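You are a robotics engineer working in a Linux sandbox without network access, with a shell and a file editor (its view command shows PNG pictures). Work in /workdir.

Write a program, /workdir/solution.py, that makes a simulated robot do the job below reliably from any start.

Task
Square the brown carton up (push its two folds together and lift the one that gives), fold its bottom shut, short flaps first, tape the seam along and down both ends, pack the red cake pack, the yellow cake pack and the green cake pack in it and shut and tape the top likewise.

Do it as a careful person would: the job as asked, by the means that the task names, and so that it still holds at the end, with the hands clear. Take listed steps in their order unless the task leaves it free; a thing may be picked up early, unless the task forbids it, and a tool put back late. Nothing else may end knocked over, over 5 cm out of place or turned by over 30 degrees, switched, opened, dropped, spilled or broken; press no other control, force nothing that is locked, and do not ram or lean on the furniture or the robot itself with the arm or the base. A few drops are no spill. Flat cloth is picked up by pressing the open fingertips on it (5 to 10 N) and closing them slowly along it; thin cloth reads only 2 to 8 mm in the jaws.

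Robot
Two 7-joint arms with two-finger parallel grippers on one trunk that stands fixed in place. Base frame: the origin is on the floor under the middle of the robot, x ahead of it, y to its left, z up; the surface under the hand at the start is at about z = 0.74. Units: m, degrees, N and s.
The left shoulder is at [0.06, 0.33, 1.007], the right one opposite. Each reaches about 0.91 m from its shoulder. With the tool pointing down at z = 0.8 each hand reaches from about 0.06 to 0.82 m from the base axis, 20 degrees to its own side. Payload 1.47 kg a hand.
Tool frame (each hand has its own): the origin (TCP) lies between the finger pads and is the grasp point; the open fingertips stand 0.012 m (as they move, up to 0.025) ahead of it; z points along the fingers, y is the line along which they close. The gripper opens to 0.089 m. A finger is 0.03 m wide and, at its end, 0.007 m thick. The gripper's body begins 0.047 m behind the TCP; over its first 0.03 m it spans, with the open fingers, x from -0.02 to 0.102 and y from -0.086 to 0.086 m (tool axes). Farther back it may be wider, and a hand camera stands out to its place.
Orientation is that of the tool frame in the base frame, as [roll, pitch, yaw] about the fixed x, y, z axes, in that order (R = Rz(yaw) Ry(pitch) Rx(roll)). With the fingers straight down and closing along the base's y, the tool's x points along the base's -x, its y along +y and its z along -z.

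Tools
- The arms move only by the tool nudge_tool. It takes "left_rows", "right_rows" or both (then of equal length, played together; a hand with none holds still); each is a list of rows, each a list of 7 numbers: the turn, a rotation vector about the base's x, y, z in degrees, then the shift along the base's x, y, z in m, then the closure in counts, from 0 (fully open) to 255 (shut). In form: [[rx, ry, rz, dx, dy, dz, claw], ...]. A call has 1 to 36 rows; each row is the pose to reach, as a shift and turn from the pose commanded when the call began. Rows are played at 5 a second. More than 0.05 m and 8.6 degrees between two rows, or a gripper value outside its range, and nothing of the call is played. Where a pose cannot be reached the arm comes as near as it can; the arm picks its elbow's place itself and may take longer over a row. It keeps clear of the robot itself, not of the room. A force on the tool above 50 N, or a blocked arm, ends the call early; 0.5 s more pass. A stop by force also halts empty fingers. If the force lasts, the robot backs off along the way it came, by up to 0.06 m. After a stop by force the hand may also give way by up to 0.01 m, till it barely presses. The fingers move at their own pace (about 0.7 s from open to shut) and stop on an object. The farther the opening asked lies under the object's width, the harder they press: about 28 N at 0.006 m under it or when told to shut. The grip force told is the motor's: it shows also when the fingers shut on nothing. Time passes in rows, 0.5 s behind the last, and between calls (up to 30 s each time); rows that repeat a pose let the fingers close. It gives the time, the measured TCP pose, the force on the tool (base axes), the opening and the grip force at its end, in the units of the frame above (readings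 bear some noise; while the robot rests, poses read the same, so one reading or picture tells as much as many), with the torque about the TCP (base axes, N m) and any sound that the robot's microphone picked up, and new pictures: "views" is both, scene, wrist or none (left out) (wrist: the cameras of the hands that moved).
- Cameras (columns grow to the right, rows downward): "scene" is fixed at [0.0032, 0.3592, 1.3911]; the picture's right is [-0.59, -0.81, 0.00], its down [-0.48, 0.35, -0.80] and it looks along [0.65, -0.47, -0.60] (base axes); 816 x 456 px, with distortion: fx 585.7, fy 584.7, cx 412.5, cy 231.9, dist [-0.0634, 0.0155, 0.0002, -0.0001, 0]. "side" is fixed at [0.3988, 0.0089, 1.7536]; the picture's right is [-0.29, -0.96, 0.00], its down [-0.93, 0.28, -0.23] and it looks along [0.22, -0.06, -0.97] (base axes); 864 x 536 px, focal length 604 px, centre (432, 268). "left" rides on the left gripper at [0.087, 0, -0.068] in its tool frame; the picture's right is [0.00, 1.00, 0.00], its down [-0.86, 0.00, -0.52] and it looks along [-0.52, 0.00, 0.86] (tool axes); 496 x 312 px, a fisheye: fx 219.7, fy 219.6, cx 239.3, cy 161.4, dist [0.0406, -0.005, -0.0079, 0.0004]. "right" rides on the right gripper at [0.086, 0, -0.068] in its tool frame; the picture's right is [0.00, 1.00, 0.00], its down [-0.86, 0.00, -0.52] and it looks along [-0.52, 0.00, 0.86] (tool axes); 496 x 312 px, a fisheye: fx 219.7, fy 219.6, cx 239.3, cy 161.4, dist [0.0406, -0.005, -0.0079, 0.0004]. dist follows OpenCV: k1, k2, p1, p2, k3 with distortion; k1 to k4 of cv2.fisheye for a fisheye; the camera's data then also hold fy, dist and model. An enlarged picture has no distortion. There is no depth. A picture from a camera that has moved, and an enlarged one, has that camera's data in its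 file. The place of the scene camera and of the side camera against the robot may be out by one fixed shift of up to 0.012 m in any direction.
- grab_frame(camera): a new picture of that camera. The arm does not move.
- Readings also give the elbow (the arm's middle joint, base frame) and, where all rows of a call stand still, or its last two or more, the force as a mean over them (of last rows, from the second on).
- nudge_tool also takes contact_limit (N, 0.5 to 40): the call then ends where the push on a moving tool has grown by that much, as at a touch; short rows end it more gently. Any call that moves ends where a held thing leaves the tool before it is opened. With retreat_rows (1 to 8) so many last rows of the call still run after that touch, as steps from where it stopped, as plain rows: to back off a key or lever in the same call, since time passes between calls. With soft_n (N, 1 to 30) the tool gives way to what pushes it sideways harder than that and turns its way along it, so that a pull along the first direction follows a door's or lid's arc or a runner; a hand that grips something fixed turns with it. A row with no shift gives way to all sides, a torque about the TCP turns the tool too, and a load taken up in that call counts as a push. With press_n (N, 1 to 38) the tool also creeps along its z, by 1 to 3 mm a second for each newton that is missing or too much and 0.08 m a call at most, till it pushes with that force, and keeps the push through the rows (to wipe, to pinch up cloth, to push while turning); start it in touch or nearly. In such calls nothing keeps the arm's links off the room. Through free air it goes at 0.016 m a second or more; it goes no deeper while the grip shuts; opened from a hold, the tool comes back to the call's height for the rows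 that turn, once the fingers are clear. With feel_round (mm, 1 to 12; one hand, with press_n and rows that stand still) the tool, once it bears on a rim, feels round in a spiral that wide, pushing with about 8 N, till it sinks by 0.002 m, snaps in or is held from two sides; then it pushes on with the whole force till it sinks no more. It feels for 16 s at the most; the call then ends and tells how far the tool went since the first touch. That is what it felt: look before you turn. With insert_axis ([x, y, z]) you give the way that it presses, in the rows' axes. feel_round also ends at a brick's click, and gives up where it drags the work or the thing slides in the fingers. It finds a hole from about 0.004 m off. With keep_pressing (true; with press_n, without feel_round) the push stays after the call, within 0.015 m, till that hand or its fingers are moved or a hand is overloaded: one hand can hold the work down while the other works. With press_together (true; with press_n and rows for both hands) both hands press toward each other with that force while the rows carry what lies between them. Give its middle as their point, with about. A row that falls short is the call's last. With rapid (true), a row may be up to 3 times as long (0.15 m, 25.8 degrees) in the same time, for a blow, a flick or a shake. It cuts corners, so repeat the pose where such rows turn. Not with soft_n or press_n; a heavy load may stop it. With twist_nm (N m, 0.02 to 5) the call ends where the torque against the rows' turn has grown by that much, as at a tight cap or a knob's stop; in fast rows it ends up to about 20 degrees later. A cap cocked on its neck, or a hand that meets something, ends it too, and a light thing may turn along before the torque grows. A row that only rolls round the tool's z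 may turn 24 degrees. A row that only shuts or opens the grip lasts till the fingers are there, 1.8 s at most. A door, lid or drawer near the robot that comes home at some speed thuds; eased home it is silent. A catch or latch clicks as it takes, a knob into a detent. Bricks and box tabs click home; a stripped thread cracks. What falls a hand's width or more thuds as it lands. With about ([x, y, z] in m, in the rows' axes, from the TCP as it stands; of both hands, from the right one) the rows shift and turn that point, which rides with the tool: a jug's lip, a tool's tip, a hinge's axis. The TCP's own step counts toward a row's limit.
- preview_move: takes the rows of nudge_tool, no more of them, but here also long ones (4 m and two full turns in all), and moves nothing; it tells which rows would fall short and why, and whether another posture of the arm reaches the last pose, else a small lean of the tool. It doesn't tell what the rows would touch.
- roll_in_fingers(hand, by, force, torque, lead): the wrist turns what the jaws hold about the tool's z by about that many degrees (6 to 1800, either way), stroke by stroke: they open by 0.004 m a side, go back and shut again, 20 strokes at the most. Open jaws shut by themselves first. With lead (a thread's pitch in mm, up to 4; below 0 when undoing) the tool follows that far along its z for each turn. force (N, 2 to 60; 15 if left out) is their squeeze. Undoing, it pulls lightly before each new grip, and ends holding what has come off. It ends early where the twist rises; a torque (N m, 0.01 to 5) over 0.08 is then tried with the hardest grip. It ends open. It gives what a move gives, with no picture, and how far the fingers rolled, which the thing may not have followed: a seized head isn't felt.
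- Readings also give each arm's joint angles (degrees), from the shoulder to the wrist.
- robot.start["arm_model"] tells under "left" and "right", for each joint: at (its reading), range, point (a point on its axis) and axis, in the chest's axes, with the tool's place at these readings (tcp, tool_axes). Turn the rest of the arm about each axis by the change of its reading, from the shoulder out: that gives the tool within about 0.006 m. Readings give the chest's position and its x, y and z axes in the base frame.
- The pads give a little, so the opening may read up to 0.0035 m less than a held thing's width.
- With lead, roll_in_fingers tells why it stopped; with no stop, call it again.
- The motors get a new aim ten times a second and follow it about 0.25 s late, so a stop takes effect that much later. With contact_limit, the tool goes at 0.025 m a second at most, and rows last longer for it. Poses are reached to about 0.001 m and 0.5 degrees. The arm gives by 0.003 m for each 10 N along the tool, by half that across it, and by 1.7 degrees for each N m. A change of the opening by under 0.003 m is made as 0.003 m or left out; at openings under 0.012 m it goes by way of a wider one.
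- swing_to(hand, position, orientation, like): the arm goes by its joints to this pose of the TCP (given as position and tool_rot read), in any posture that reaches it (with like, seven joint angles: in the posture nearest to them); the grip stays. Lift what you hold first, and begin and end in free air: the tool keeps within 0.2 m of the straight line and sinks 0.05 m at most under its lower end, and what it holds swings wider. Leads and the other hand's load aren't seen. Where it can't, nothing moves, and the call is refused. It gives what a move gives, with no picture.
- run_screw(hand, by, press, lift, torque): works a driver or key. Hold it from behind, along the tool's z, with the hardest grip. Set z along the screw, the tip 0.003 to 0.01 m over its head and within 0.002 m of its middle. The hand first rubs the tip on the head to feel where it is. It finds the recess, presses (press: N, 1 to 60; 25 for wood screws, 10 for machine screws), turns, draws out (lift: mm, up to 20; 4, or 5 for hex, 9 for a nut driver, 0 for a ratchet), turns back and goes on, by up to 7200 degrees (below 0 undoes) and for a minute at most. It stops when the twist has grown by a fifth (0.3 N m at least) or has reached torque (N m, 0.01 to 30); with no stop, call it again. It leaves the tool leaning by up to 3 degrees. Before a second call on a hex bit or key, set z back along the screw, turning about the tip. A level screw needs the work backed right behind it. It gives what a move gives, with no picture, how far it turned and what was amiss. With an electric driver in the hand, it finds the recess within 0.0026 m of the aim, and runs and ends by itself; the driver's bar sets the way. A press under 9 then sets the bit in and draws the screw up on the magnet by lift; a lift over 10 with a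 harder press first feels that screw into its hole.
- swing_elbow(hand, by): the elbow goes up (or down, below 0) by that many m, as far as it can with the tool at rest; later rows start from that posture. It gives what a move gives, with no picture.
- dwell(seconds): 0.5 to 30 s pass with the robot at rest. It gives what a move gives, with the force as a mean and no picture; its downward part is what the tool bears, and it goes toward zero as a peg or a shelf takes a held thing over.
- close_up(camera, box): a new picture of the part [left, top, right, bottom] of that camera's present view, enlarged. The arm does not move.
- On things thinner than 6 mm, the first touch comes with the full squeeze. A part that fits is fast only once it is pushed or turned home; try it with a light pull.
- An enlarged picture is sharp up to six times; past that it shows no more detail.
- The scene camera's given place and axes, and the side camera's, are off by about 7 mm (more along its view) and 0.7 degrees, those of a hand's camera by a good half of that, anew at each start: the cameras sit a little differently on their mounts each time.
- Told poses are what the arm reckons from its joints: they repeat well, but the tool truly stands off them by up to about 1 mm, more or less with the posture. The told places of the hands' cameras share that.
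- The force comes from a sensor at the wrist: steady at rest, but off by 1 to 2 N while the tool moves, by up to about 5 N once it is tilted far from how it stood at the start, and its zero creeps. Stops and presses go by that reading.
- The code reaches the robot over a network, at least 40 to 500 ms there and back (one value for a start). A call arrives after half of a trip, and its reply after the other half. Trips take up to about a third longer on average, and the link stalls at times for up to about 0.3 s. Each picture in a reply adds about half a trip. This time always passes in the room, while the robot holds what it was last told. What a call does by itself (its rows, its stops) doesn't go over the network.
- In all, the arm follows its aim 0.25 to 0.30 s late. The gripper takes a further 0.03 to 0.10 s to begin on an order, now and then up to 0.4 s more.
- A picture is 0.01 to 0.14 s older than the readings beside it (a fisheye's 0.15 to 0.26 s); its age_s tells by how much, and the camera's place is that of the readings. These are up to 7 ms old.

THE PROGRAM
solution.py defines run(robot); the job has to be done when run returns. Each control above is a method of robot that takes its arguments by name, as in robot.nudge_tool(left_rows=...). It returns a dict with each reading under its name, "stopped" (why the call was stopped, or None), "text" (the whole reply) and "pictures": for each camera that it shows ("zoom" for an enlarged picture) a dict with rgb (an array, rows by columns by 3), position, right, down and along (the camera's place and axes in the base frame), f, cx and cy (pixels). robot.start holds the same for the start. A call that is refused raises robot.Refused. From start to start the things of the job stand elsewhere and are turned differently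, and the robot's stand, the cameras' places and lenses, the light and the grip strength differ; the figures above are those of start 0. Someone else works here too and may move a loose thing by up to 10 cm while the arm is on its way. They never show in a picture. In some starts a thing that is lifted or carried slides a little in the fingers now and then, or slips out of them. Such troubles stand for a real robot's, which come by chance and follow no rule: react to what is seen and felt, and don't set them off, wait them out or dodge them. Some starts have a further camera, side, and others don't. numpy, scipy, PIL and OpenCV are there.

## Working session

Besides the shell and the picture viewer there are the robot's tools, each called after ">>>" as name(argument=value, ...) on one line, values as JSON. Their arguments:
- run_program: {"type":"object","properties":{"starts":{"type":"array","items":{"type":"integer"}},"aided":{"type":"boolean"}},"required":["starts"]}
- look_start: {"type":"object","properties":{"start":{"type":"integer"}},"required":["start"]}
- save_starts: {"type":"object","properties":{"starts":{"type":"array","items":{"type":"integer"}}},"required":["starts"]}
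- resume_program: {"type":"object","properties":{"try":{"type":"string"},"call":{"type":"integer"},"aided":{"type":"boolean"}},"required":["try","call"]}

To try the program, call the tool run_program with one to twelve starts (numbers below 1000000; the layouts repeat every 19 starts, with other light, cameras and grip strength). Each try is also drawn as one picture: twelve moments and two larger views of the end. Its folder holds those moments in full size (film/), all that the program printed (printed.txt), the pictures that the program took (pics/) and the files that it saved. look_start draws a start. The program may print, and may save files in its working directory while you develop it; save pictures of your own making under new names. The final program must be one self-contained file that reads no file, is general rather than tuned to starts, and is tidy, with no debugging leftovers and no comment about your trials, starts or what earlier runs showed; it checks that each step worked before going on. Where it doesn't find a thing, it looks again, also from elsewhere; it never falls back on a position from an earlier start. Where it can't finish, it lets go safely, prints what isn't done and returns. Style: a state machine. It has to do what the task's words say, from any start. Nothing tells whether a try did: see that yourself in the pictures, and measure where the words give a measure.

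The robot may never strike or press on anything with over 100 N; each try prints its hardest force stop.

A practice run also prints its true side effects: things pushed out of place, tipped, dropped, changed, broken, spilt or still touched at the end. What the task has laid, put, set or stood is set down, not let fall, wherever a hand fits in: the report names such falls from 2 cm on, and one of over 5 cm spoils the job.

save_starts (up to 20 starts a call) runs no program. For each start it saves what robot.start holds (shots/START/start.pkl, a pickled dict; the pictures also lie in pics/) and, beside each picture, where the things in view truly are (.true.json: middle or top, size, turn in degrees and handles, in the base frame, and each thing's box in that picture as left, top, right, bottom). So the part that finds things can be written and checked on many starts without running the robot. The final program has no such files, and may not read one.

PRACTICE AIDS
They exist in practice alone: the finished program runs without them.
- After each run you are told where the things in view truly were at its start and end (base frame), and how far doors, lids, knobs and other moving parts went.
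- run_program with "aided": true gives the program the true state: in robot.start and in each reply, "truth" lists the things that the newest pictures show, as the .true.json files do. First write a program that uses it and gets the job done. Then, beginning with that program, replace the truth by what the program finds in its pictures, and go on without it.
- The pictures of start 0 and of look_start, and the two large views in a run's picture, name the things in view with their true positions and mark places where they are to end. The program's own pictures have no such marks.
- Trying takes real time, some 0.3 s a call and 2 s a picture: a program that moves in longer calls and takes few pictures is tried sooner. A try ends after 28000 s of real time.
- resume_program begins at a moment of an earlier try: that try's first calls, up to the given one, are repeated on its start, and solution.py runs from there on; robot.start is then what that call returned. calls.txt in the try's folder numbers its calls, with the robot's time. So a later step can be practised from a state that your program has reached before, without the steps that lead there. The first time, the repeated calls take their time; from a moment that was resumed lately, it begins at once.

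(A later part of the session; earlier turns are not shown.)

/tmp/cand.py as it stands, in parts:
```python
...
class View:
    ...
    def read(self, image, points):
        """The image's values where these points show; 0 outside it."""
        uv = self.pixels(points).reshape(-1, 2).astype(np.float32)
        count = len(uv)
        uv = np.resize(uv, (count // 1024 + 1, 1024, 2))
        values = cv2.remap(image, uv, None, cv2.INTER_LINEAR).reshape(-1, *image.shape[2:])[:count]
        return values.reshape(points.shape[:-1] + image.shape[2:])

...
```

```bash
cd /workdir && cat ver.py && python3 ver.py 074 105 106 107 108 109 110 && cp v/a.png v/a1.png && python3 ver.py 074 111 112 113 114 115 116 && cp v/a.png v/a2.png
```

```text
"""ver.py RUN start... : per start one row: bottom tape (L,R), contents, top tape (L,R)"""
import sys,glob,os,numpy as np,cv2
from cam import *
run=sys.argv[1];rows=[]
def view(f,span=.36,size=(256,256)):
    p=load(f);w,h=size
    # pinhole view about a direction 12 deg below the optical axis
    a=np.radians(-14);z=p['along']*np.cos(a)+p['down']*np.sin(a);y=p['down']*np.cos(a)-p['along']*np.sin(a)
    u,v=np.meshgrid(np.linspace(-span,span,w),np.linspace(-span,span,h)*h/w)
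    q=project(p,p['position']+z+u[...,None]*p['right']+v[...,None]*y).astype(np.float32)
    im=cv2.remap(p['rgb'],q[...,0],q[...,1],cv2.INTER_CUBIC)
    im=(255*(im/255.)**.75).astype(np.uint8)
    cv2.putText(im,f.split('start')[1].replace('/pics/',' ')[:-4],(3,12),0,.4,(255,255,0),1);return im
for s in sys.argv[2:]:
    F=sorted(glob.glob(f'runs/{run}_start{s}/pics/*.png'),key=lambda f:int(os.path.basename(f).split('_')[0]))
    F=[f for f in F if not os.path.basename(f).startswith('000')]
    N=[(int(os.path.basename(f).split('_')[0]),os.path.basename(f).split('_')[1][0]) for f in F]
    pairs=[k for k in range(len(N)-1) if N[k][1]=='l' and N[k+1]==(N[k][0]+1,'r')]
    tapes=[k for k in range(len(N)-2) if N[k][1]=='l' and N[k+1][1]=="r" and N[k+1][0]-N[k][0] in (2,3) and N[k+2][0]>N[k][0]+35]
    checks=[min(p for p in pairs if p>k) for k in tapes]
    takes=[p for p in pairs if p<tapes[-1] and N[p][0]<N[tapes[-1]][0]-20]
    # take_gun look, fold_long confirm+look, fold_short confirm+look
    inside=takes[-5]
    print(s,'strips at',[N[k][0] for k in tapes],'checks',[N[k][0] for k in checks],'pairs after last',sum(p>tapes[-1] for p in pairs))
    rows.append(np.hstack([view(F[k]) for k in (checks[0],checks[0]+1,inside,pairs[-1],pairs[-1]+1)]))
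save(np.vstack(rows),'v/a.png')
105 strips at [294, 792] checks [375, 867] pairs after last 1
106 strips at [322, 765] checks [403, 843] pairs after last 1Traceback (most recent call last):
  File "/workdir/ver.py", line 20, in <module>
    checks=[min(p for p in pairs if p>k) for k in tapes]
            ~~~^^^^^^^^^^^^^^^^^^^^^^^^^
ValueError: min() iterable argument is empty
```

View /workdir/v/a1.png

```text
The path /workdir/v/a1.png does not exist. Please provide a valid path.
```

```bash
cd /workdir && for s in 107 108; do ls runs/074_start$s/pics | grep png | sort -n | tr '\n' ' ' | sed 's/\.png//g; s/_left/l/g; s/_right/r/g'; echo; echo; done; grep -n "def check_tape" -A50 solution.py
```

```text
000l 000r 000_scene 000_side 002l 003r 019l 020r 025l 026r 034l 036r 041l 056l 065l 066r 097l 098r 103l 118l 119r 133l 134r 152l 153r 163l 164r 175l 176r 188l 189r 218l 219r 223r 232r 237r 250l 252r 320r 337l 338r 350l 351r 367l 368r 383l 384r 404l 405r 414l 415r 426l 427r 434l 435r 445l 450l 458l 459r 461l 471l 472r 480l 481r 494l 495r 498l 502l 512l 513r 515l 525l 526r 538l 539r 553l 554r 557l 564l 573l 574r 576l 586l 587r 592l 593r 601l 602r 611l 612r 625l 626r 650l 651r 654r 663r 668r 682l 684r 741r 757l 759r 

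000l 000r 000_scene 000_side 002l 003r 018l 019r 024l 025r 034l 035r 040l 060l 066r 083l 084r 088r 098l 099r 111l 112r 140l 141r 146l 160l 161r 175l 176r 191l 192r 201l 202r 212l 213r 224l 225r 258l 259r 262r 270r 275r 287l 289r 353r 368l 369r 384l 385r 402l 403r 419l 420r 437l 438r 448l 449r 459l 460r 468l 469r 475l 481r 490l 491r 493r 506l 507r 520l 521r 533l 534r 538l 542l 550l 551r 553l 564l 565r 576l 577r 592l 593r 596l 600l 613l 616l 622l 630l 631r 633l 643l 644r 649l 650r 659l 660r 669l 670r 683l 684r 708l 709r 713r 719r 724r 737l 739r 799r 814l 815r 

2346:    def check_tape(self):
2347-        """The flaps must lie flat, with tape all along the seam and down both end walls; else another strip follows."""
2348-        carton, along, taped = self.carton, self.carton.level_axes()[0], np.zeros(18, bool)
2349-        for aside, tilts in (((-10, 0, 15), (25, 35)), ((-25, 25), (30, 40)), ((-15, 0, 20, 40), (20, 30))):
2350-            with contextlib.suppress(NoWay):
2351-                self.watch(tilts=tilts, left=(carton.middle() - 0.03 * along, bearing(-along) + np.array(aside)),
2352-                           right=(carton.middle() + 0.03 * along, -bearing(along) + np.array(aside)))
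2353-                taped |= self.tape_shown(self.views(*HANDS))
2354-            if taped.all():
2355-                break
2356-        if not taped.all() and self.count['strips', carton.other_end_shut] < 3:
2357-            return 'straighten' if self.astray() else 'take_gun'
2358-        if not taped.all():
2359-            self.flawed.append('top' if carton.other_end_shut else 'bottom')
2360-        self.ends_taped = 1 + carton.other_end_shut
2361-        return 'done' if carton.other_end_shut else 'turn_over'
2362-
2363-    # ------------------------------------------------------------------------------------------ packing
2364-
2365-    def spread_flaps(self):
2366-        """Bend both long flaps outward, so that the hand and its camera fit in between them."""
2367-        hands, carton = self.hands, self.carton
2368-        self.look(carton)
2369-        if self.astray():
2370-            return 'straighten'
2371-        if carton.numbers[6:].max() < -15 or self.count['spreads'] >= 3:
2372-            return 'check_packs'
2373-        self.count['spreads'] += 1
2374-        along, across = carton.level_axes()
2375-
2376-        def plans(hand, flap, out, side):
2377-            begin, aside = carton.numbers[4 + flap], 0.012 * side @ along
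2378-            angles = np.linspace(begin + 12, -45 - 8 * self.count['spreads'], 7)
2379-
2380-            def make(early, late, sideways, facing):
2381-                leans = [lean(out, np.interp(a, [-55, 10], [late, early]), side, sideways) for a in angles]
2382-                poses = [flap_pose(carton, flap, a, frame(z, turn(Z, facing) @ out), 255, -1, aside, 0.05)
2383-                         for a, z in zip(angles, leans)]
2384-                return [shifted(poses[0], 0.07 * Z), *poses]
2385-
2386-            options = itertools.product((-8, 0), (0, 15), (15, 25, 35), (0, -45, 45, -90, 90))
2387-            return hands.plans(hand, options, make, self.room(carton),
2388-                               [carton.folded(0, min(a, begin), min(a, begin)) for a in (begin, *angles)])
2389-
2390-        ways = hands.pair(plans('left', NEAR, -across, -along), plans('right', FAR, across, along))
2391-        self.approach(**ways)
2392-        self.confirm(carton, *HANDS)
2393-        hands.move(0.06, **{h: ways[h].poses[1:] for h in HANDS})
2394-        hands.wait(2)
2395-        hands.move(0.06, **{h: [shifted(hands.aim[h], 0.08 * Z)] for h in HANDS})
2396-        self.expect((*carton.numbers[4:6], -24, -24), (4, 4, 12, 12))
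```

```bash
cd /workdir && python3 - <<'E'
s=open('ver.py').read()
s=s.replace("pairs=[k for k in range(len(N)-1) if N[k][1]=='l' and N[k+1]==(N[k][0]+1,'r')]","pairs=[k for k in range(len(N)-1) if N[k][1]=='l' and N[k+1] in ((N[k][0]+1,'r'),(N[k][0]+2,'r'))]")
open('ver.py','w').write(s)
E
python3 ver.py 074 105 106 107 108 109 110 && cp v/a.png v/a1.png && python3 ver.py 074 111 112 113 114 115 116 && cp v/a.png v/a2.png
```

```text
105 strips at [294, 792] checks [375, 867] pairs after last 1
106 strips at [322, 765] checks [403, 843] pairs after last 1
107 strips at [250, 682] checks [337, 757] pairs after last 1
108 strips at [287, 737] checks [368, 814] pairs after last 1
109 strips at [262, 745] checks [340, 820] pairs after last 1
110 strips at [303, 752] checks [384, 829] pairs after last 1
111 strips at [286, 703] checks [371, 784] pairs after last 1
112 strips at [260, 683] checks [346, 762] pairs after last 1
113 strips at [299, 736] checks [375, 909] pairs after last 2
114 strips at [257, 666] checks [334, 742] pairs after last 1
115 strips at [232, 698] checks [349, 778] pairs after last 1
116 strips at [258, 689] checks [341, 766] pairs after last 1
```

View /workdir/v/a1.png

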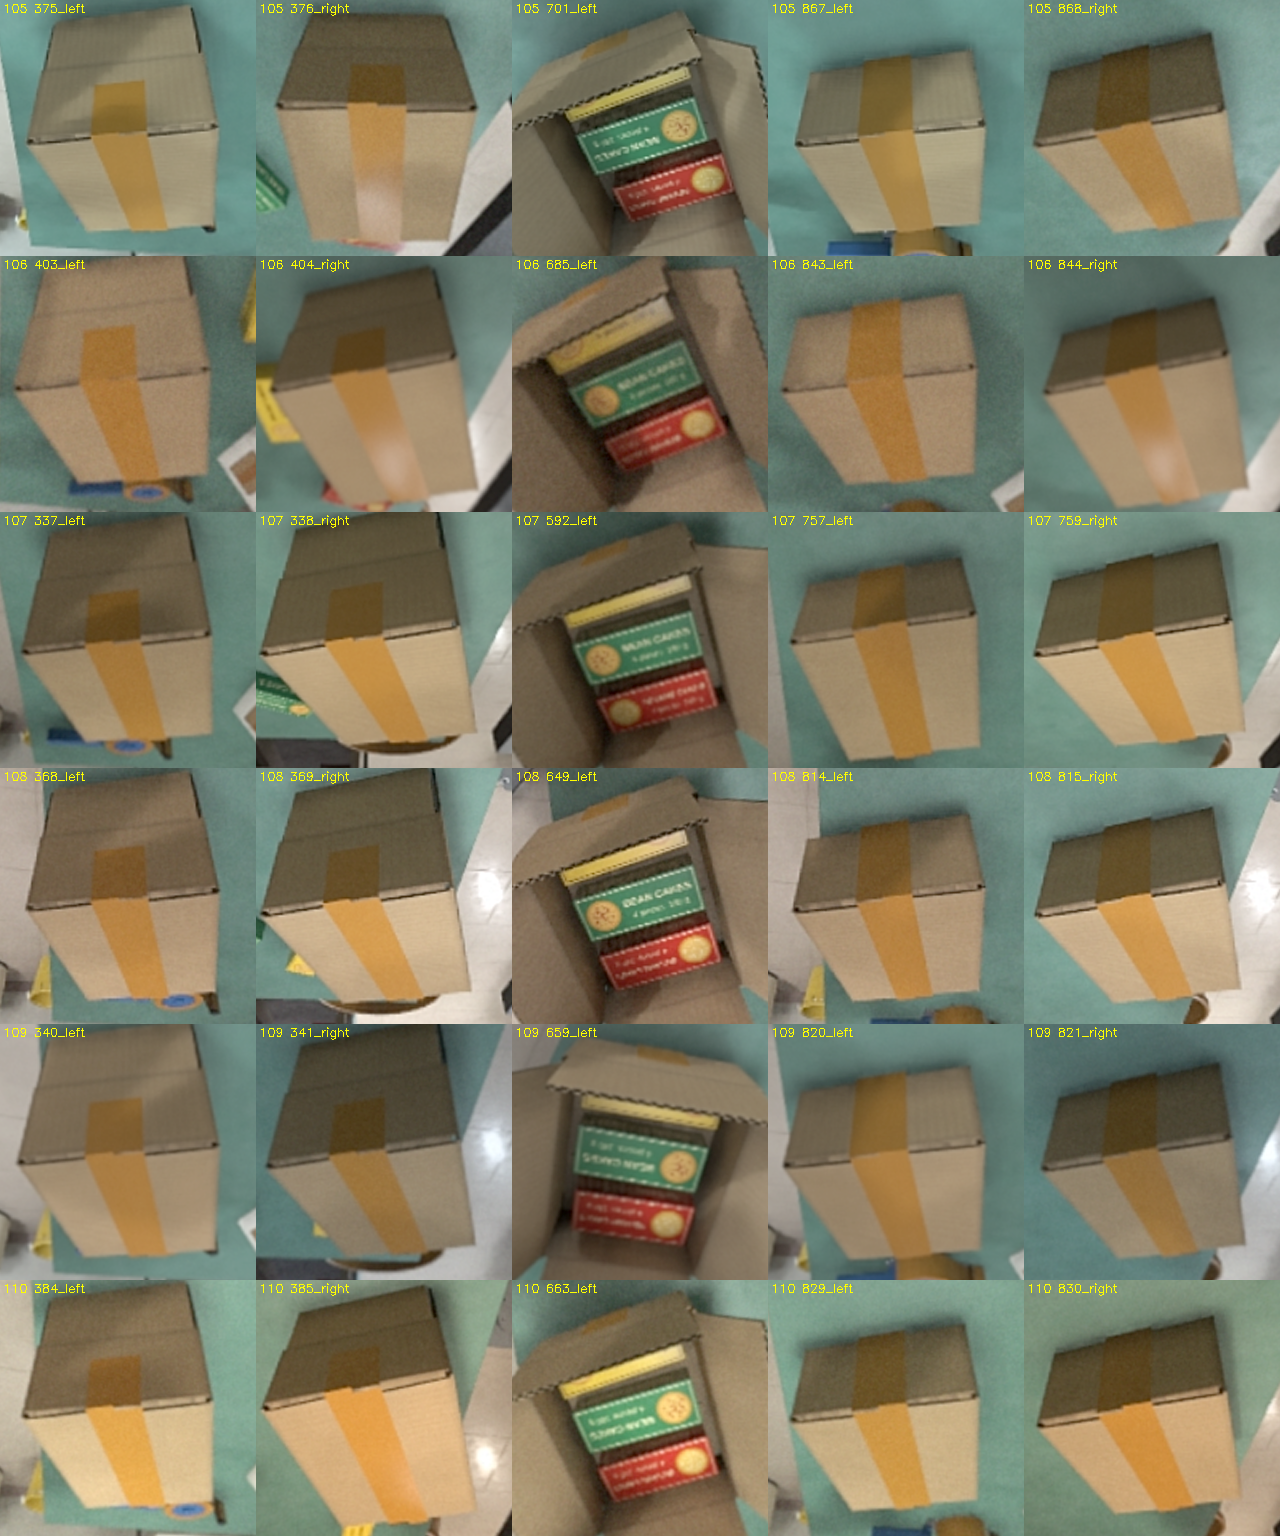

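View /workdir/v/a2.png

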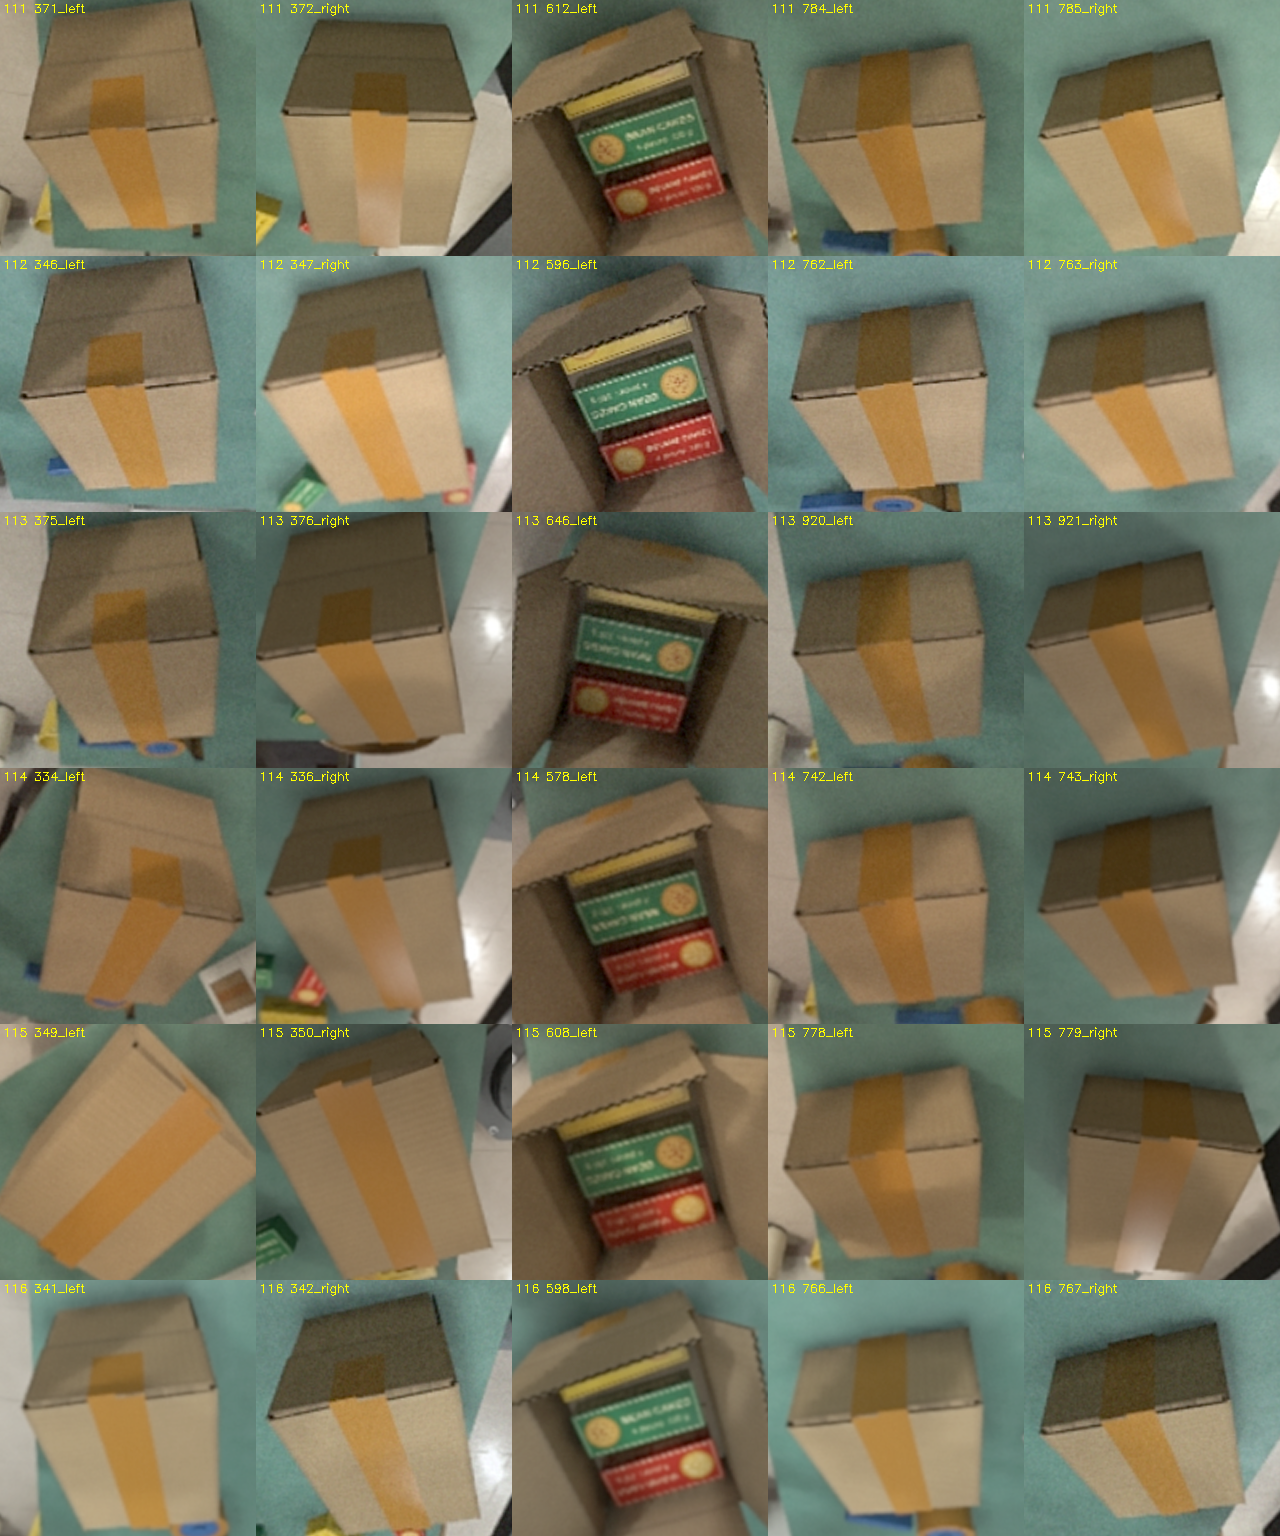

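```bash
cd /workdir && md5sum solution.py solution_074.py
```

```text
25719656260963c281d101ef53305191  solution.py
25719656260963c281d101ef53305191  solution_074.py
```

>>> run_program(starts=[117,118,119,120,121,122,123,124,125,126,127,128])

```text
start 117: the program ran to its end; ended at 1705 s after 951 calls; force stops 0; side effects: none; picture: runs/075_start117/film.png
truly, at the start (base frame, m): brown carton middle [0.478, -0.176, 0.742], turned -103.0 degrees; red cake pack middle [0.702, -0.104, 0.759], turned -126.0 degrees; brown carton inside top [0.439, -0.167, 0.823], turned -103.0 degrees; yellow cake pack middle [0.441, 0.086, 0.759], turned -161.0 degrees; green cake pack middle [0.712, 0.081, 0.759], turned -76.0 degrees; brown carton left bottom flap middle [0.403, -0.132, 0.748], turned to 0.0 degrees (shut 90.0, open 0.0); brown carton front bottom flap middle [0.394, -0.156, 0.742], turned to 0.0 degrees (shut 90.0, open 0.0); brown carton left wall middle [0.483, -0.151, 0.748], turned to 2.0 degrees (shut 90.0, open 0.0); brown carton back bottom flap middle [0.357, -0.311, 0.751], turned to 0.0 degrees (shut 90.0, open 0.0); brown carton back wall middle [0.441, -0.331, 0.751], turned to 178.0 degrees (shut 90.0, open 0.0); brown carton right bottom flap middle [0.355, -0.337, 0.745], turned to -0.0 degrees (shut 90.0, open 0.0); brown carton left top flap middle [0.564, -0.17, 0.748], turned to 0.0 degrees (shut 90.0, open 0.0); brown carton right wall middle [0.435, -0.356, 0.745], turned to 2.0 degrees (shut 90.0, open 0.0); brown carton front top flap middle [0.562, -0.196, 0.742], turned to 0.0 degrees (shut 90.0, open 0.0); brown carton back top flap middle [0.525, -0.351, 0.751], turned to 0.0 degrees (shut 90.0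, open 0.0); brown carton right top flap middle [0.515, -0.375, 0.745], turned to -0.0 degrees (shut 90.0, open 0.0)
truly, at the end (base frame, m): brown carton middle [0.582, -0.107, 0.787], turned -73.0 degrees; red cake pack middle [0.527, -0.206, 0.766], turned -162.0 degrees; brown carton inside top [0.504, -0.131, 0.748], turned -73.0 degrees; yellow cake pack middle [0.484, -0.057, 0.766], turned -162.0 degrees; green cake pack middle [0.502, -0.132, 0.766], turned 17.0 degrees; brown carton left top flap middle [0.485, -0.069, 0.829], turned to 90.0 degrees (shut 90.0, open 0.0); brown carton right top flap middle [0.523, -0.195, 0.829], turned to 90.0 degrees (shut 90.0, open 0.0); brown carton left wall middle [0.473, -0.03, 0.787], turned to 89.1 degrees (shut 90.0, open 0.0); brown carton right wall middle [0.536, -0.234, 0.787], turned to 89.1 degrees (shut 90.0, open 0.0); brown carton back top flap middle [0.465, -0.145, 0.833], turned to 90.3 degrees (shut 90.0, open 0.0); brown carton front top flap middle [0.543, -0.119, 0.833], turned to 90.3 degrees (shut 90.0, open 0.0); brown carton left bottom flap middle [0.485, -0.069, 0.745], turned to 89.7 degrees (shut 90.0, open 0.0); brown carton back wall middle [0.427, -0.157, 0.787], turned to 90.9 degrees (shut 90.0, open 0.0); brown carton back bottom flap middle [0.465, -0.145, 0.742], turned to 90.0 degrees (shut 90.0, open 0.0); brown carton front bottom flap middle [0.543, -0.119, 0.742], turned to 90.0 degrees (shut 90.0, open 0.0); blue tape gun middle [0.657, -0.581, 0.769], turned 0.0 degrees
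truly, parts that move: brown carton left bottom flap turns from 90 (shut) to 0 (open) degrees: 0 at the start, 0 to 122.9 on the way, 89.7 at the end; brown carton front bottom flap turns from 90 (shut) to 0 (open) degrees: 0 at the start, 0 to 90.3 on the way, 90 at the end; brown carton left wall turns from 90 (shut) to 0 (open) degrees: 2 at the start, 2 to 135 on the way, 89.1 at the end; brown carton back bottom flap turns from 90 (shut) to 0 (open) degrees: 0 at the start, 0 to 90.3 on the way, 90 at the end; brown carton back wall turns from 90 (shut) to 0 (open) degrees: 178 at the start, 45 to 178 on the way, 90.9 at the end; brown carton right bottom flap turns from 90 (shut) to 0 (open) degrees: -0 at the start, -0 to 120.2 on the way, 89.7 at the end; brown carton left top flap turns from 90 (shut) to 0 (open) degrees: 0 at the start, 0 to 114.4 on the way, 90 at the end; brown carton right wall turns from 90 (shut) to 0 (open) degrees: 2 at the start, 2 to 135 on the way, 89.1 at the end
return_gun: stopped (right hand): the held thing left the tool; the commanded pose is now the measured one
pack: the green pack is not where it was
pack: stopped (left hand): the held thing left the tool; the commanded pose is now the measured one
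The carton is packed, and taped at both ends.

start 118: the program ran to its end; ended at 1234 s after 716 calls; force stops 0; side effects: none; picture: runs/075_start118/film.png
truly, at the start (base frame, m): brown carton middle [0.571, -0.102, 0.742], turned -77.0 degrees; red cake pack middle [0.478, 0.113, 0.759], turned 86.0 degrees; brown carton inside top [0.533, -0.111, 0.823], turned -77.0 degrees; yellow cake pack middle [0.572, 0.182, 0.759], turned -105.0 degrees; green cake pack middle [0.756, 0.142, 0.759], turned -121.0 degrees; brown carton front bottom flap middle [0.487, -0.122, 0.742], turned to 0.0 degrees (shut 90.0, open 0.0); brown carton back bottom flap middle [0.523, -0.277, 0.751], turned to 0.0 degrees (shut 90.0, open 0.0); brown carton left bottom flap middle [0.485, -0.096, 0.748], turned to 0.0 degrees (shut 90.0, open 0.0); brown carton left wall middle [0.565, -0.078, 0.748], turned to 2.0 degrees (shut 90.0, open 0.0); brown carton back wall middle [0.607, -0.258, 0.751], turned to 178.0 degrees (shut 90.0, open 0.0); brown carton left top flap middle [0.646, -0.059, 0.748], turned to 0.0 degrees (shut 90.0, open 0.0); brown carton front top flap middle [0.655, -0.083, 0.742], turned to 0.0 degrees (shut 90.0, open 0.0); brown carton back top flap middle [0.691, -0.238, 0.751], turned to 0.0 degrees (shut 90.0, open 0.0)
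truly, at the end (base frame, m): brown carton middle [0.621, -0.096, 0.787], turned -68.0 degrees; red cake pack middle [0.576, -0.197, 0.766], turned 22.0 degrees; brown carton inside top [0.545, -0.126, 0.748], turned -68.0 degrees; yellow cake pack middle [0.516, -0.055, 0.766], turned -158.0 degrees; green cake pack middle [0.545, -0.127, 0.766], turned -158.0 degrees; brown carton right top flap middle [0.569, -0.188, 0.829], turned to 90.0 degrees (shut 90.0, open 0.0); brown carton left top flap middle [0.521, -0.065, 0.829], turned to 90.0 degrees (shut 90.0, open 0.0); brown carton left wall middle [0.506, -0.028, 0.787], turned to 89.5 degrees (shut 90.0, open 0.0); brown carton right wall middle [0.584, -0.226, 0.787], turned to 89.5 degrees (shut 90.0, open 0.0); brown carton back top flap middle [0.507, -0.143, 0.833], turned to 90.3 degrees (shut 90.0, open 0.0); brown carton front top flap middle [0.583, -0.111, 0.833], turned to 90.3 degrees (shut 90.0, open 0.0); brown carton left bottom flap middle [0.521, -0.065, 0.745], turned to 89.7 degrees (shut 90.0, open 0.0); brown carton back wall middle [0.469, -0.157, 0.787], turned to 90.5 degrees (shut 90.0, open 0.0); blue tape gun middle [0.757, -0.489, 0.769], turned 20.0 degrees; brown carton back bottom flap middle [0.507, -0.143, 0.742], turned to 90.0 degrees (shut 90.0, open 0.0); brown carton front bottom flap middle [0.583, -0.111, 0.742], turned to 90.0 degrees (shut 90.0, open 0.0)
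truly, parts that move: brown carton front bottom flap turns from 90 (shut) to 0 (open) degrees: 0 at the start, 0 to 90.3 on the way, 90 at the end; brown carton back bottom flap turns from 90 (shut) to 0 (open) degrees: 0 at the start, 0 to 90.3 on the way, 90 at the end; brown carton left bottom flap turns from 90 (shut) to 0 (open) degrees: 0 at the start, 0 to 122.3 on the way, 89.7 at the end; brown carton left wall turns from 90 (shut) to 0 (open) degrees: 2 at the start, 2 to 135 on the way, 89.5 at the end; brown carton back wall turns from 90 (shut) to 0 (open) degrees: 178 at the start, 45 to 178 on the way, 90.5 at the end; brown carton left top flap turns from 90 (shut) to 0 (open) degrees: 0 at the start, 0 to 115.2 on the way, 90 at the end; brown carton front top flap turns from 90 (shut) to 0 (open) degrees: 0 at the start, -43.5 to 90.3 on the way, 90.3 at the end; brown carton back top flap turns from 90 (shut) to 0 (open) degrees: 0 at the start, -50.4 to 90.3 on the way, 90.3 at the end
The carton is packed, and taped at both ends.

start 119: the program ran to its end; ended at 1462 s after 721 calls; force stops 0; side effects: none; picture: runs/075_start119/film.png
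truly, at the start (base frame, m): brown carton middle [0.473, -0.105, 0.742], turned -49.0 degrees; red cake pack middle [0.358, 0.261, 0.759], turned 76.0 degrees; brown carton inside top [0.443, -0.131, 0.823], turned -49.0 degrees; yellow cake pack middle [0.488, 0.196, 0.759], turned -111.0 degrees; green cake pack middle [0.647, 0.263, 0.759], turned 25.0 degrees; brown carton left bottom flap middle [0.394, -0.141, 0.748], turned to 0.0 degrees (shut 90.0, open 0.0); brown carton left wall middle [0.456, -0.086, 0.748], turned to 2.0 degrees (shut 90.0, open 0.0); brown carton front bottom flap middle [0.408, -0.162, 0.742], turned to 0.0 degrees (shut 90.0, open 0.0); brown carton left top flap middle [0.518, -0.032, 0.748], turned to 0.0 degrees (shut 90.0, open 0.0); brown carton front top flap middle [0.538, -0.049, 0.742], turned to 0.0 degrees (shut 90.0, open 0.0); brown carton back bottom flap middle [0.513, -0.283, 0.751], turned to 0.0 degrees (shut 90.0, open 0.0); brown carton back wall middle [0.578, -0.226, 0.751], turned to 178.0 degrees (shut 90.0, open 0.0); brown carton back top flap middle [0.643, -0.169, 0.751], turned to 0.0 degrees (shut 90.0, open 0.0)
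truly, at the end (base frame, m): brown carton middle [0.598, -0.096, 0.787], turned -69.0 degrees; red cake pack middle [0.552, -0.199, 0.766], turned 23.0 degrees; brown carton inside top [0.522, -0.126, 0.748], turned -69.0 degrees; yellow cake pack middle [0.496, -0.055, 0.766], turned -157.0 degrees; green cake pack middle [0.522, -0.127, 0.766], turned 22.0 degrees; brown carton right top flap middle [0.546, -0.189, 0.829], turned to 90.0 degrees (shut 90.0, open 0.0); brown carton left top flap middle [0.499, -0.066, 0.829], turned to 90.0 degrees (shut 90.0, open 0.0); brown carton left wall middle [0.483, -0.028, 0.787], turned to 88.7 degrees (shut 90.0, open 0.0); brown carton right wall middle [0.561, -0.227, 0.787], turned to 88.7 degrees (shut 90.0, open 0.0); brown carton back top flap middle [0.485, -0.144, 0.833], turned to 90.2 degrees (shut 90.0, open 0.0); brown carton front top flap middle [0.56, -0.111, 0.833], turned to 90.3 degrees (shut 90.0, open 0.0); blue tape gun middle [0.469, -0.512, 0.769], turned 16.0 degrees; brown carton left bottom flap middle [0.499, -0.066, 0.745], turned to 89.7 degrees (shut 90.0, open 0.0); brown carton back wall middle [0.447, -0.159, 0.787], turned to 91.3 degrees (shut 90.0, open 0.0); brown carton back bottom flap middle [0.485, -0.144, 0.742], turned to 90.0 degrees (shut 90.0, open 0.0); brown carton front bottom flap middle [0.56, -0.111, 0.742], turned to 90.0 degrees (shut 90.0, open 0.0)
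truly, parts that move: brown carton left bottom flap turns from 90 (shut) to 0 (open) degrees: 0 at the start, 0 to 122.6 on the way, 89.7 at the end; brown carton left wall turns from 90 (shut) to 0 (open) degrees: 2 at the start, 2 to 135 on the way, 88.7 at the end; brown carton front bottom flap turns from 90 (shut) to 0 (open) degrees: 0 at the start, 0 to 90.3 on the way, 90 at the end; brown carton left top flap turns from 90 (shut) to 0 (open) degrees: 0 at the start, 0 to 115.4 on the way, 90 at the end; brown carton front top flap turns from 90 (shut) to 0 (open) degrees: 0 at the start, -38.1 to 90.3 on the way, 90.3 at the end; brown carton back bottom flap turns from 90 (shut) to 0 (open) degrees: 0 at the start, 0 to 90.3 on the way, 90 at the end; brown carton back wall turns from 90 (shut) to 0 (open) degrees: 178 at the start, 45 to 178 on the way, 91.3 at the end; brown carton back top flap turns from 90 (shut) to 0 (open) degrees: 0 at the start, -53.9 to 90.3 on the way, 90.2 at the end
The carton is packed, and taped at both ends.

start 120: the program ran to its end; ended at 1246 s after 719 calls; force stops 0; side effects: none; picture: runs/075_start120/film.png
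truly, at the start (base frame, m): red cake pack middle [0.495, 0.092, 0.759], turned 39.0 degrees; brown carton inside top [0.562, -0.099, 0.823], turned -108.0 degrees; yellow cake pack middle [0.634, 0.156, 0.759], turned -106.0 degrees; green cake pack middle [0.749, 0.103, 0.759], turned -96.0 degrees; brown carton back bottom flap middle [0.467, -0.236, 0.751], turned to 0.0 degrees (shut 90.0, open 0.0); brown carton back wall middle [0.549, -0.263, 0.751], turned to 178.0 degrees (shut 90.0, open 0.0); brown carton right bottom flap middle [0.463, -0.261, 0.745], turned to -0.0 degrees (shut 90.0, open 0.0); brown carton right wall middle [0.541, -0.287, 0.745], turned to 2.0 degrees (shut 90.0, open 0.0); brown carton back top flap middle [0.631, -0.29, 0.751], turned to 0.0 degrees (shut 90.0, open 0.0); brown carton right top flap middle [0.62, -0.313, 0.745], turned to -0.0 degrees (shut 90.0, open 0.0); brown carton front bottom flap middle [0.518, -0.084, 0.742], turned to 0.0 degrees (shut 90.0, open 0.0); brown carton left bottom flap middle [0.529, -0.061, 0.748], turned to 0.0 degrees (shut 90.0, open 0.0); brown carton left wall middle [0.607, -0.087, 0.748], turned to 2.0 degrees (shut 90.0, open 0.0); brown carton front top flap middle [0.682, -0.138, 0.742], turned to 0.0 degrees (shut 90.0, open 0.0); brown carton left top flap middle [0.686, -0.113, 0.748], turned to 0.0 degrees (shut 90.0, open 0.0); blue tape gun middle [0.605, -0.461, 0.769], turned -22.0 degrees
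truly, at the end (base frame, m): brown carton middle [0.617, -0.1, 0.787], turned -69.0 degrees; red cake pack middle [0.57, -0.203, 0.766], turned 22.0 degrees; brown carton inside top [0.541, -0.13, 0.748], turned -69.0 degrees; yellow cake pack middle [0.513, -0.06, 0.766], turned -158.0 degrees; green cake pack middle [0.542, -0.132, 0.766], turned 21.0 degrees; brown carton left top flap middle [0.518, -0.069, 0.829], turned to 90.0 degrees (shut 90.0, open 0.0); brown carton right top flap middle [0.565, -0.193, 0.829], turned to 90.0 degrees (shut 90.0, open 0.0); brown carton left wall middle [0.502, -0.032, 0.787], turned to 89.1 degrees (shut 90.0, open 0.0); brown carton right wall middle [0.58, -0.231, 0.787], turned to 89.1 degrees (shut 90.0, open 0.0); blue tape gun middle [0.605, -0.461, 0.769], turned -22.0 degrees; brown carton back top flap middle [0.504, -0.147, 0.833], turned to 90.3 degrees (shut 90.0, open 0.0); brown carton front top flap middle [0.579, -0.115, 0.833], turned to 90.3 degrees (shut 90.0, open 0.0); brown carton left bottom flap middle [0.518, -0.069, 0.745], turned to 89.7 degrees (shut 90.0, open 0.0); brown carton back wall middle [0.466, -0.162, 0.787], turned to 90.9 degrees (shut 90.0, open 0.0); brown carton back bottom flap middle [0.504, -0.147, 0.742], turned to 90.0 degrees (shut 90.0, open 0.0); brown carton front bottom flap middle [0.579, -0.115, 0.742], turned to 90.0 degrees (shut 90.0, open 0.0)
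truly, parts that move: brown carton back bottom flap turns from 90 (shut) to 0 (open) degrees: 0 at the start, 0 to 90.3 on the way, 90 at the end; brown carton back wall turns from 90 (shut) to 0 (open) degrees: 178 at the start, 45 to 178 on the way, 90.9 at the end; brown carton right bottom flap turns from 90 (shut) to 0 (open) degrees: -0 at the start, -0 to 121.1 on the way, 89.7 at the end; brown carton right wall turns from 90 (shut) to 0 (open) degrees: 2 at the start, 2 to 135 on the way, 89.1 at the end; brown carton back top flap turns from 90 (shut) to 0 (open) degrees: 0 at the start, -47.9 to 90.3 on the way, 90.3 at the end; brown carton right top flap turns from 90 (shut) to 0 (open) degrees: -0 at the start, -0 to 115.8 on the way, 90 at the end; brown carton front bottom flap turns from 90 (shut) to 0 (open) degrees: 0 at the start, 0 to 90.3 on the way, 90 at the end; brown carton left bottom flap turns from 90 (shut) to 0 (open) degrees: 0 at the start, 0 to 121.6 on the way, 89.7 at the end
The carton is packed, and taped at both ends.

start 121: the program ran to its end; ended at 1506 s after 718 calls; force stops 0; side effects: none; picture: runs/075_start121/film.png
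truly, at the start (base frame, m): brown carton middle [0.611, -0.088, 0.742], turned -104.0 degrees; red cake pack middle [0.493, 0.194, 0.759], turned -112.0 degrees; brown carton inside top [0.572, -0.078, 0.823], turned -104.0 degrees; yellow cake pack middle [0.662, 0.262, 0.759], turned 179.0 degrees; green cake pack middle [0.697, 0.181, 0.759], turned 174.0 degrees; brown carton back bottom flap middle [0.487, -0.221, 0.751], turned to 0.0 degrees (shut 90.0, open 0.0); brown carton back wall middle [0.571, -0.243, 0.751], turned to 178.0 degrees (shut 90.0, open 0.0); brown carton front bottom flap middle [0.527, -0.066, 0.742], turned to 0.0 degrees (shut 90.0, open 0.0); brown carton left bottom flap middle [0.537, -0.043, 0.748], turned to 0.0 degrees (shut 90.0, open 0.0); brown carton left wall middle [0.617, -0.063, 0.748], turned to 2.0 degrees (shut 90.0, open 0.0); brown carton back top flap middle [0.655, -0.264, 0.751], turned to 0.0 degrees (shut 90.0, open 0.0); brown carton front top flap middle [0.694, -0.109, 0.742], turned to 0.0 degrees (shut 90.0, open 0.0); brown carton left top flap middle [0.697, -0.084, 0.748], turned to 0.0 degrees (shut 90.0, open 0.0); blue tape gun middle [0.614, -0.485, 0.769], turned -16.0 degrees
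truly, at the end (base frame, m): brown carton middle [0.626, -0.094, 0.787], turned -69.0 degrees; red cake pack middle [0.578, -0.196, 0.766], turned -158.0 degrees; brown carton inside top [0.55, -0.123, 0.748], turned -69.0 degrees; yellow cake pack middle [0.522, -0.053, 0.766], turned -158.0 degrees; green cake pack middle [0.55, -0.126, 0.766], turned -159.0 degrees; brown carton left top flap middle [0.527, -0.063, 0.829], turned to 90.0 degrees (shut 90.0, open 0.0); brown carton right top flap middle [0.573, -0.187, 0.829], turned to 90.0 degrees (shut 90.0, open 0.0); brown carton left wall middle [0.512, -0.025, 0.787], turned to 88.7 degrees (shut 90.0, open 0.0); brown carton right wall middle [0.589, -0.225, 0.787], turned to 88.7 degrees (shut 90.0, open 0.0); brown carton back top flap middle [0.513, -0.141, 0.833], turned to 90.2 degrees (shut 90.0, open 0.0); brown carton front top flap middle [0.588, -0.108, 0.833], turned to 90.3 degrees (shut 90.0, open 0.0); brown carton left bottom flap middle [0.527, -0.063, 0.745], turned to 89.7 degrees (shut 90.0, open 0.0); brown carton back wall middle [0.475, -0.156, 0.787], turned to 91.3 degrees (shut 90.0, open 0.0); blue tape gun middle [0.611, -0.486, 0.769], turned -15.0 degrees; brown carton front bottom flap middle [0.588, -0.108, 0.742], turned to 90.0 degrees (shut 90.0, open 0.0); brown carton back bottom flap middle [0.513, -0.141, 0.742], turned to 90.0 degrees (shut 90.0, open 0.0)
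truly, parts that move: brown carton back bottom flap turns from 90 (shut) to 0 (open) degrees: 0 at the start, 0 to 90.3 on the way, 90 at the end; brown carton back wall turns from 90 (shut) to 0 (open) degrees: 178 at the start, 45 to 178 on the way, 91.3 at the end; brown carton front bottom flap turns from 90 (shut) to 0 (open) degrees: 0 at the start, 0 to 90.3 on the way, 90 at the end; brown carton left bottom flap turns from 90 (shut) to 0 (open) degrees: 0 at the start, 0 to 122.4 on the way, 89.7 at the end; brown carton left wall turns from 90 (shut) to 0 (open) degrees: 2 at the start, 2 to 135 on the way, 88.7 at the end; brown carton back top flap turns from 90 (shut) to 0 (open) degrees: 0 at the start, -53.7 to 90.3 on the way, 90.2 at the end; brown carton front top flap turns from 90 (shut) to 0 (open) degrees: 0 at the start, -39 to 90.3 on the way, 90.3 at the end; brown carton left top flap turns from 90 (shut) to 0 (open) degrees: 0 at the start, 0 to 114.9 on the way, 90 at the end
The carton is packed, and taped at both ends.

start 122: the program ran to its end; ended at 1380 s after 749 calls; force stops 0; side effects: none; picture: runs/075_start122/film.png
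truly, at the start (base frame, m): brown carton middle [0.46, -0.169, 0.742], turned -76.0 degrees; red cake pack middle [0.443, 0.039, 0.759], turned -107.0 degrees; brown carton inside top [0.422, -0.178, 0.823], turned -76.0 degrees; yellow cake pack middle [0.556, 0.036, 0.759], turned -109.0 degrees; green cake pack middle [0.781, 0.057, 0.759], turned -73.0 degrees; brown carton back wall middle [0.497, -0.324, 0.751], turned to 178.0 degrees (shut 90.0, open 0.0); brown carton left wall middle [0.454, -0.144, 0.748], turned to 2.0 degrees (shut 90.0, open 0.0); brown carton back bottom flap middle [0.414, -0.344, 0.751], turned to 0.0 degrees (shut 90.0, open 0.0); brown carton back top flap middle [0.581, -0.304, 0.751], turned to 0.0 degrees (shut 90.0, open 0.0); brown carton right wall middle [0.503, -0.349, 0.745], turned to 2.0 degrees (shut 90.0, open 0.0); brown carton front bottom flap middle [0.376, -0.189, 0.742], turned to 0.0 degrees (shut 90.0, open 0.0); brown carton front top flap middle [0.544, -0.149, 0.742], turned to 0.0 degrees (shut 90.0, open 0.0); brown carton left bottom flap middle [0.374, -0.164, 0.748], turned to 0.0 degrees (shut 90.0, open 0.0); brown carton left top flap middle [0.534, -0.125, 0.748], turned to 0.0 degrees (shut 90.0, open 0.0); brown carton right bottom flap middle [0.423, -0.368, 0.745], turned to -0.0 degrees (shut 90.0, open 0.0); brown carton right top flap middle [0.584, -0.329, 0.745], turned to -0.0 degrees (shut 90.0, open 0.0)
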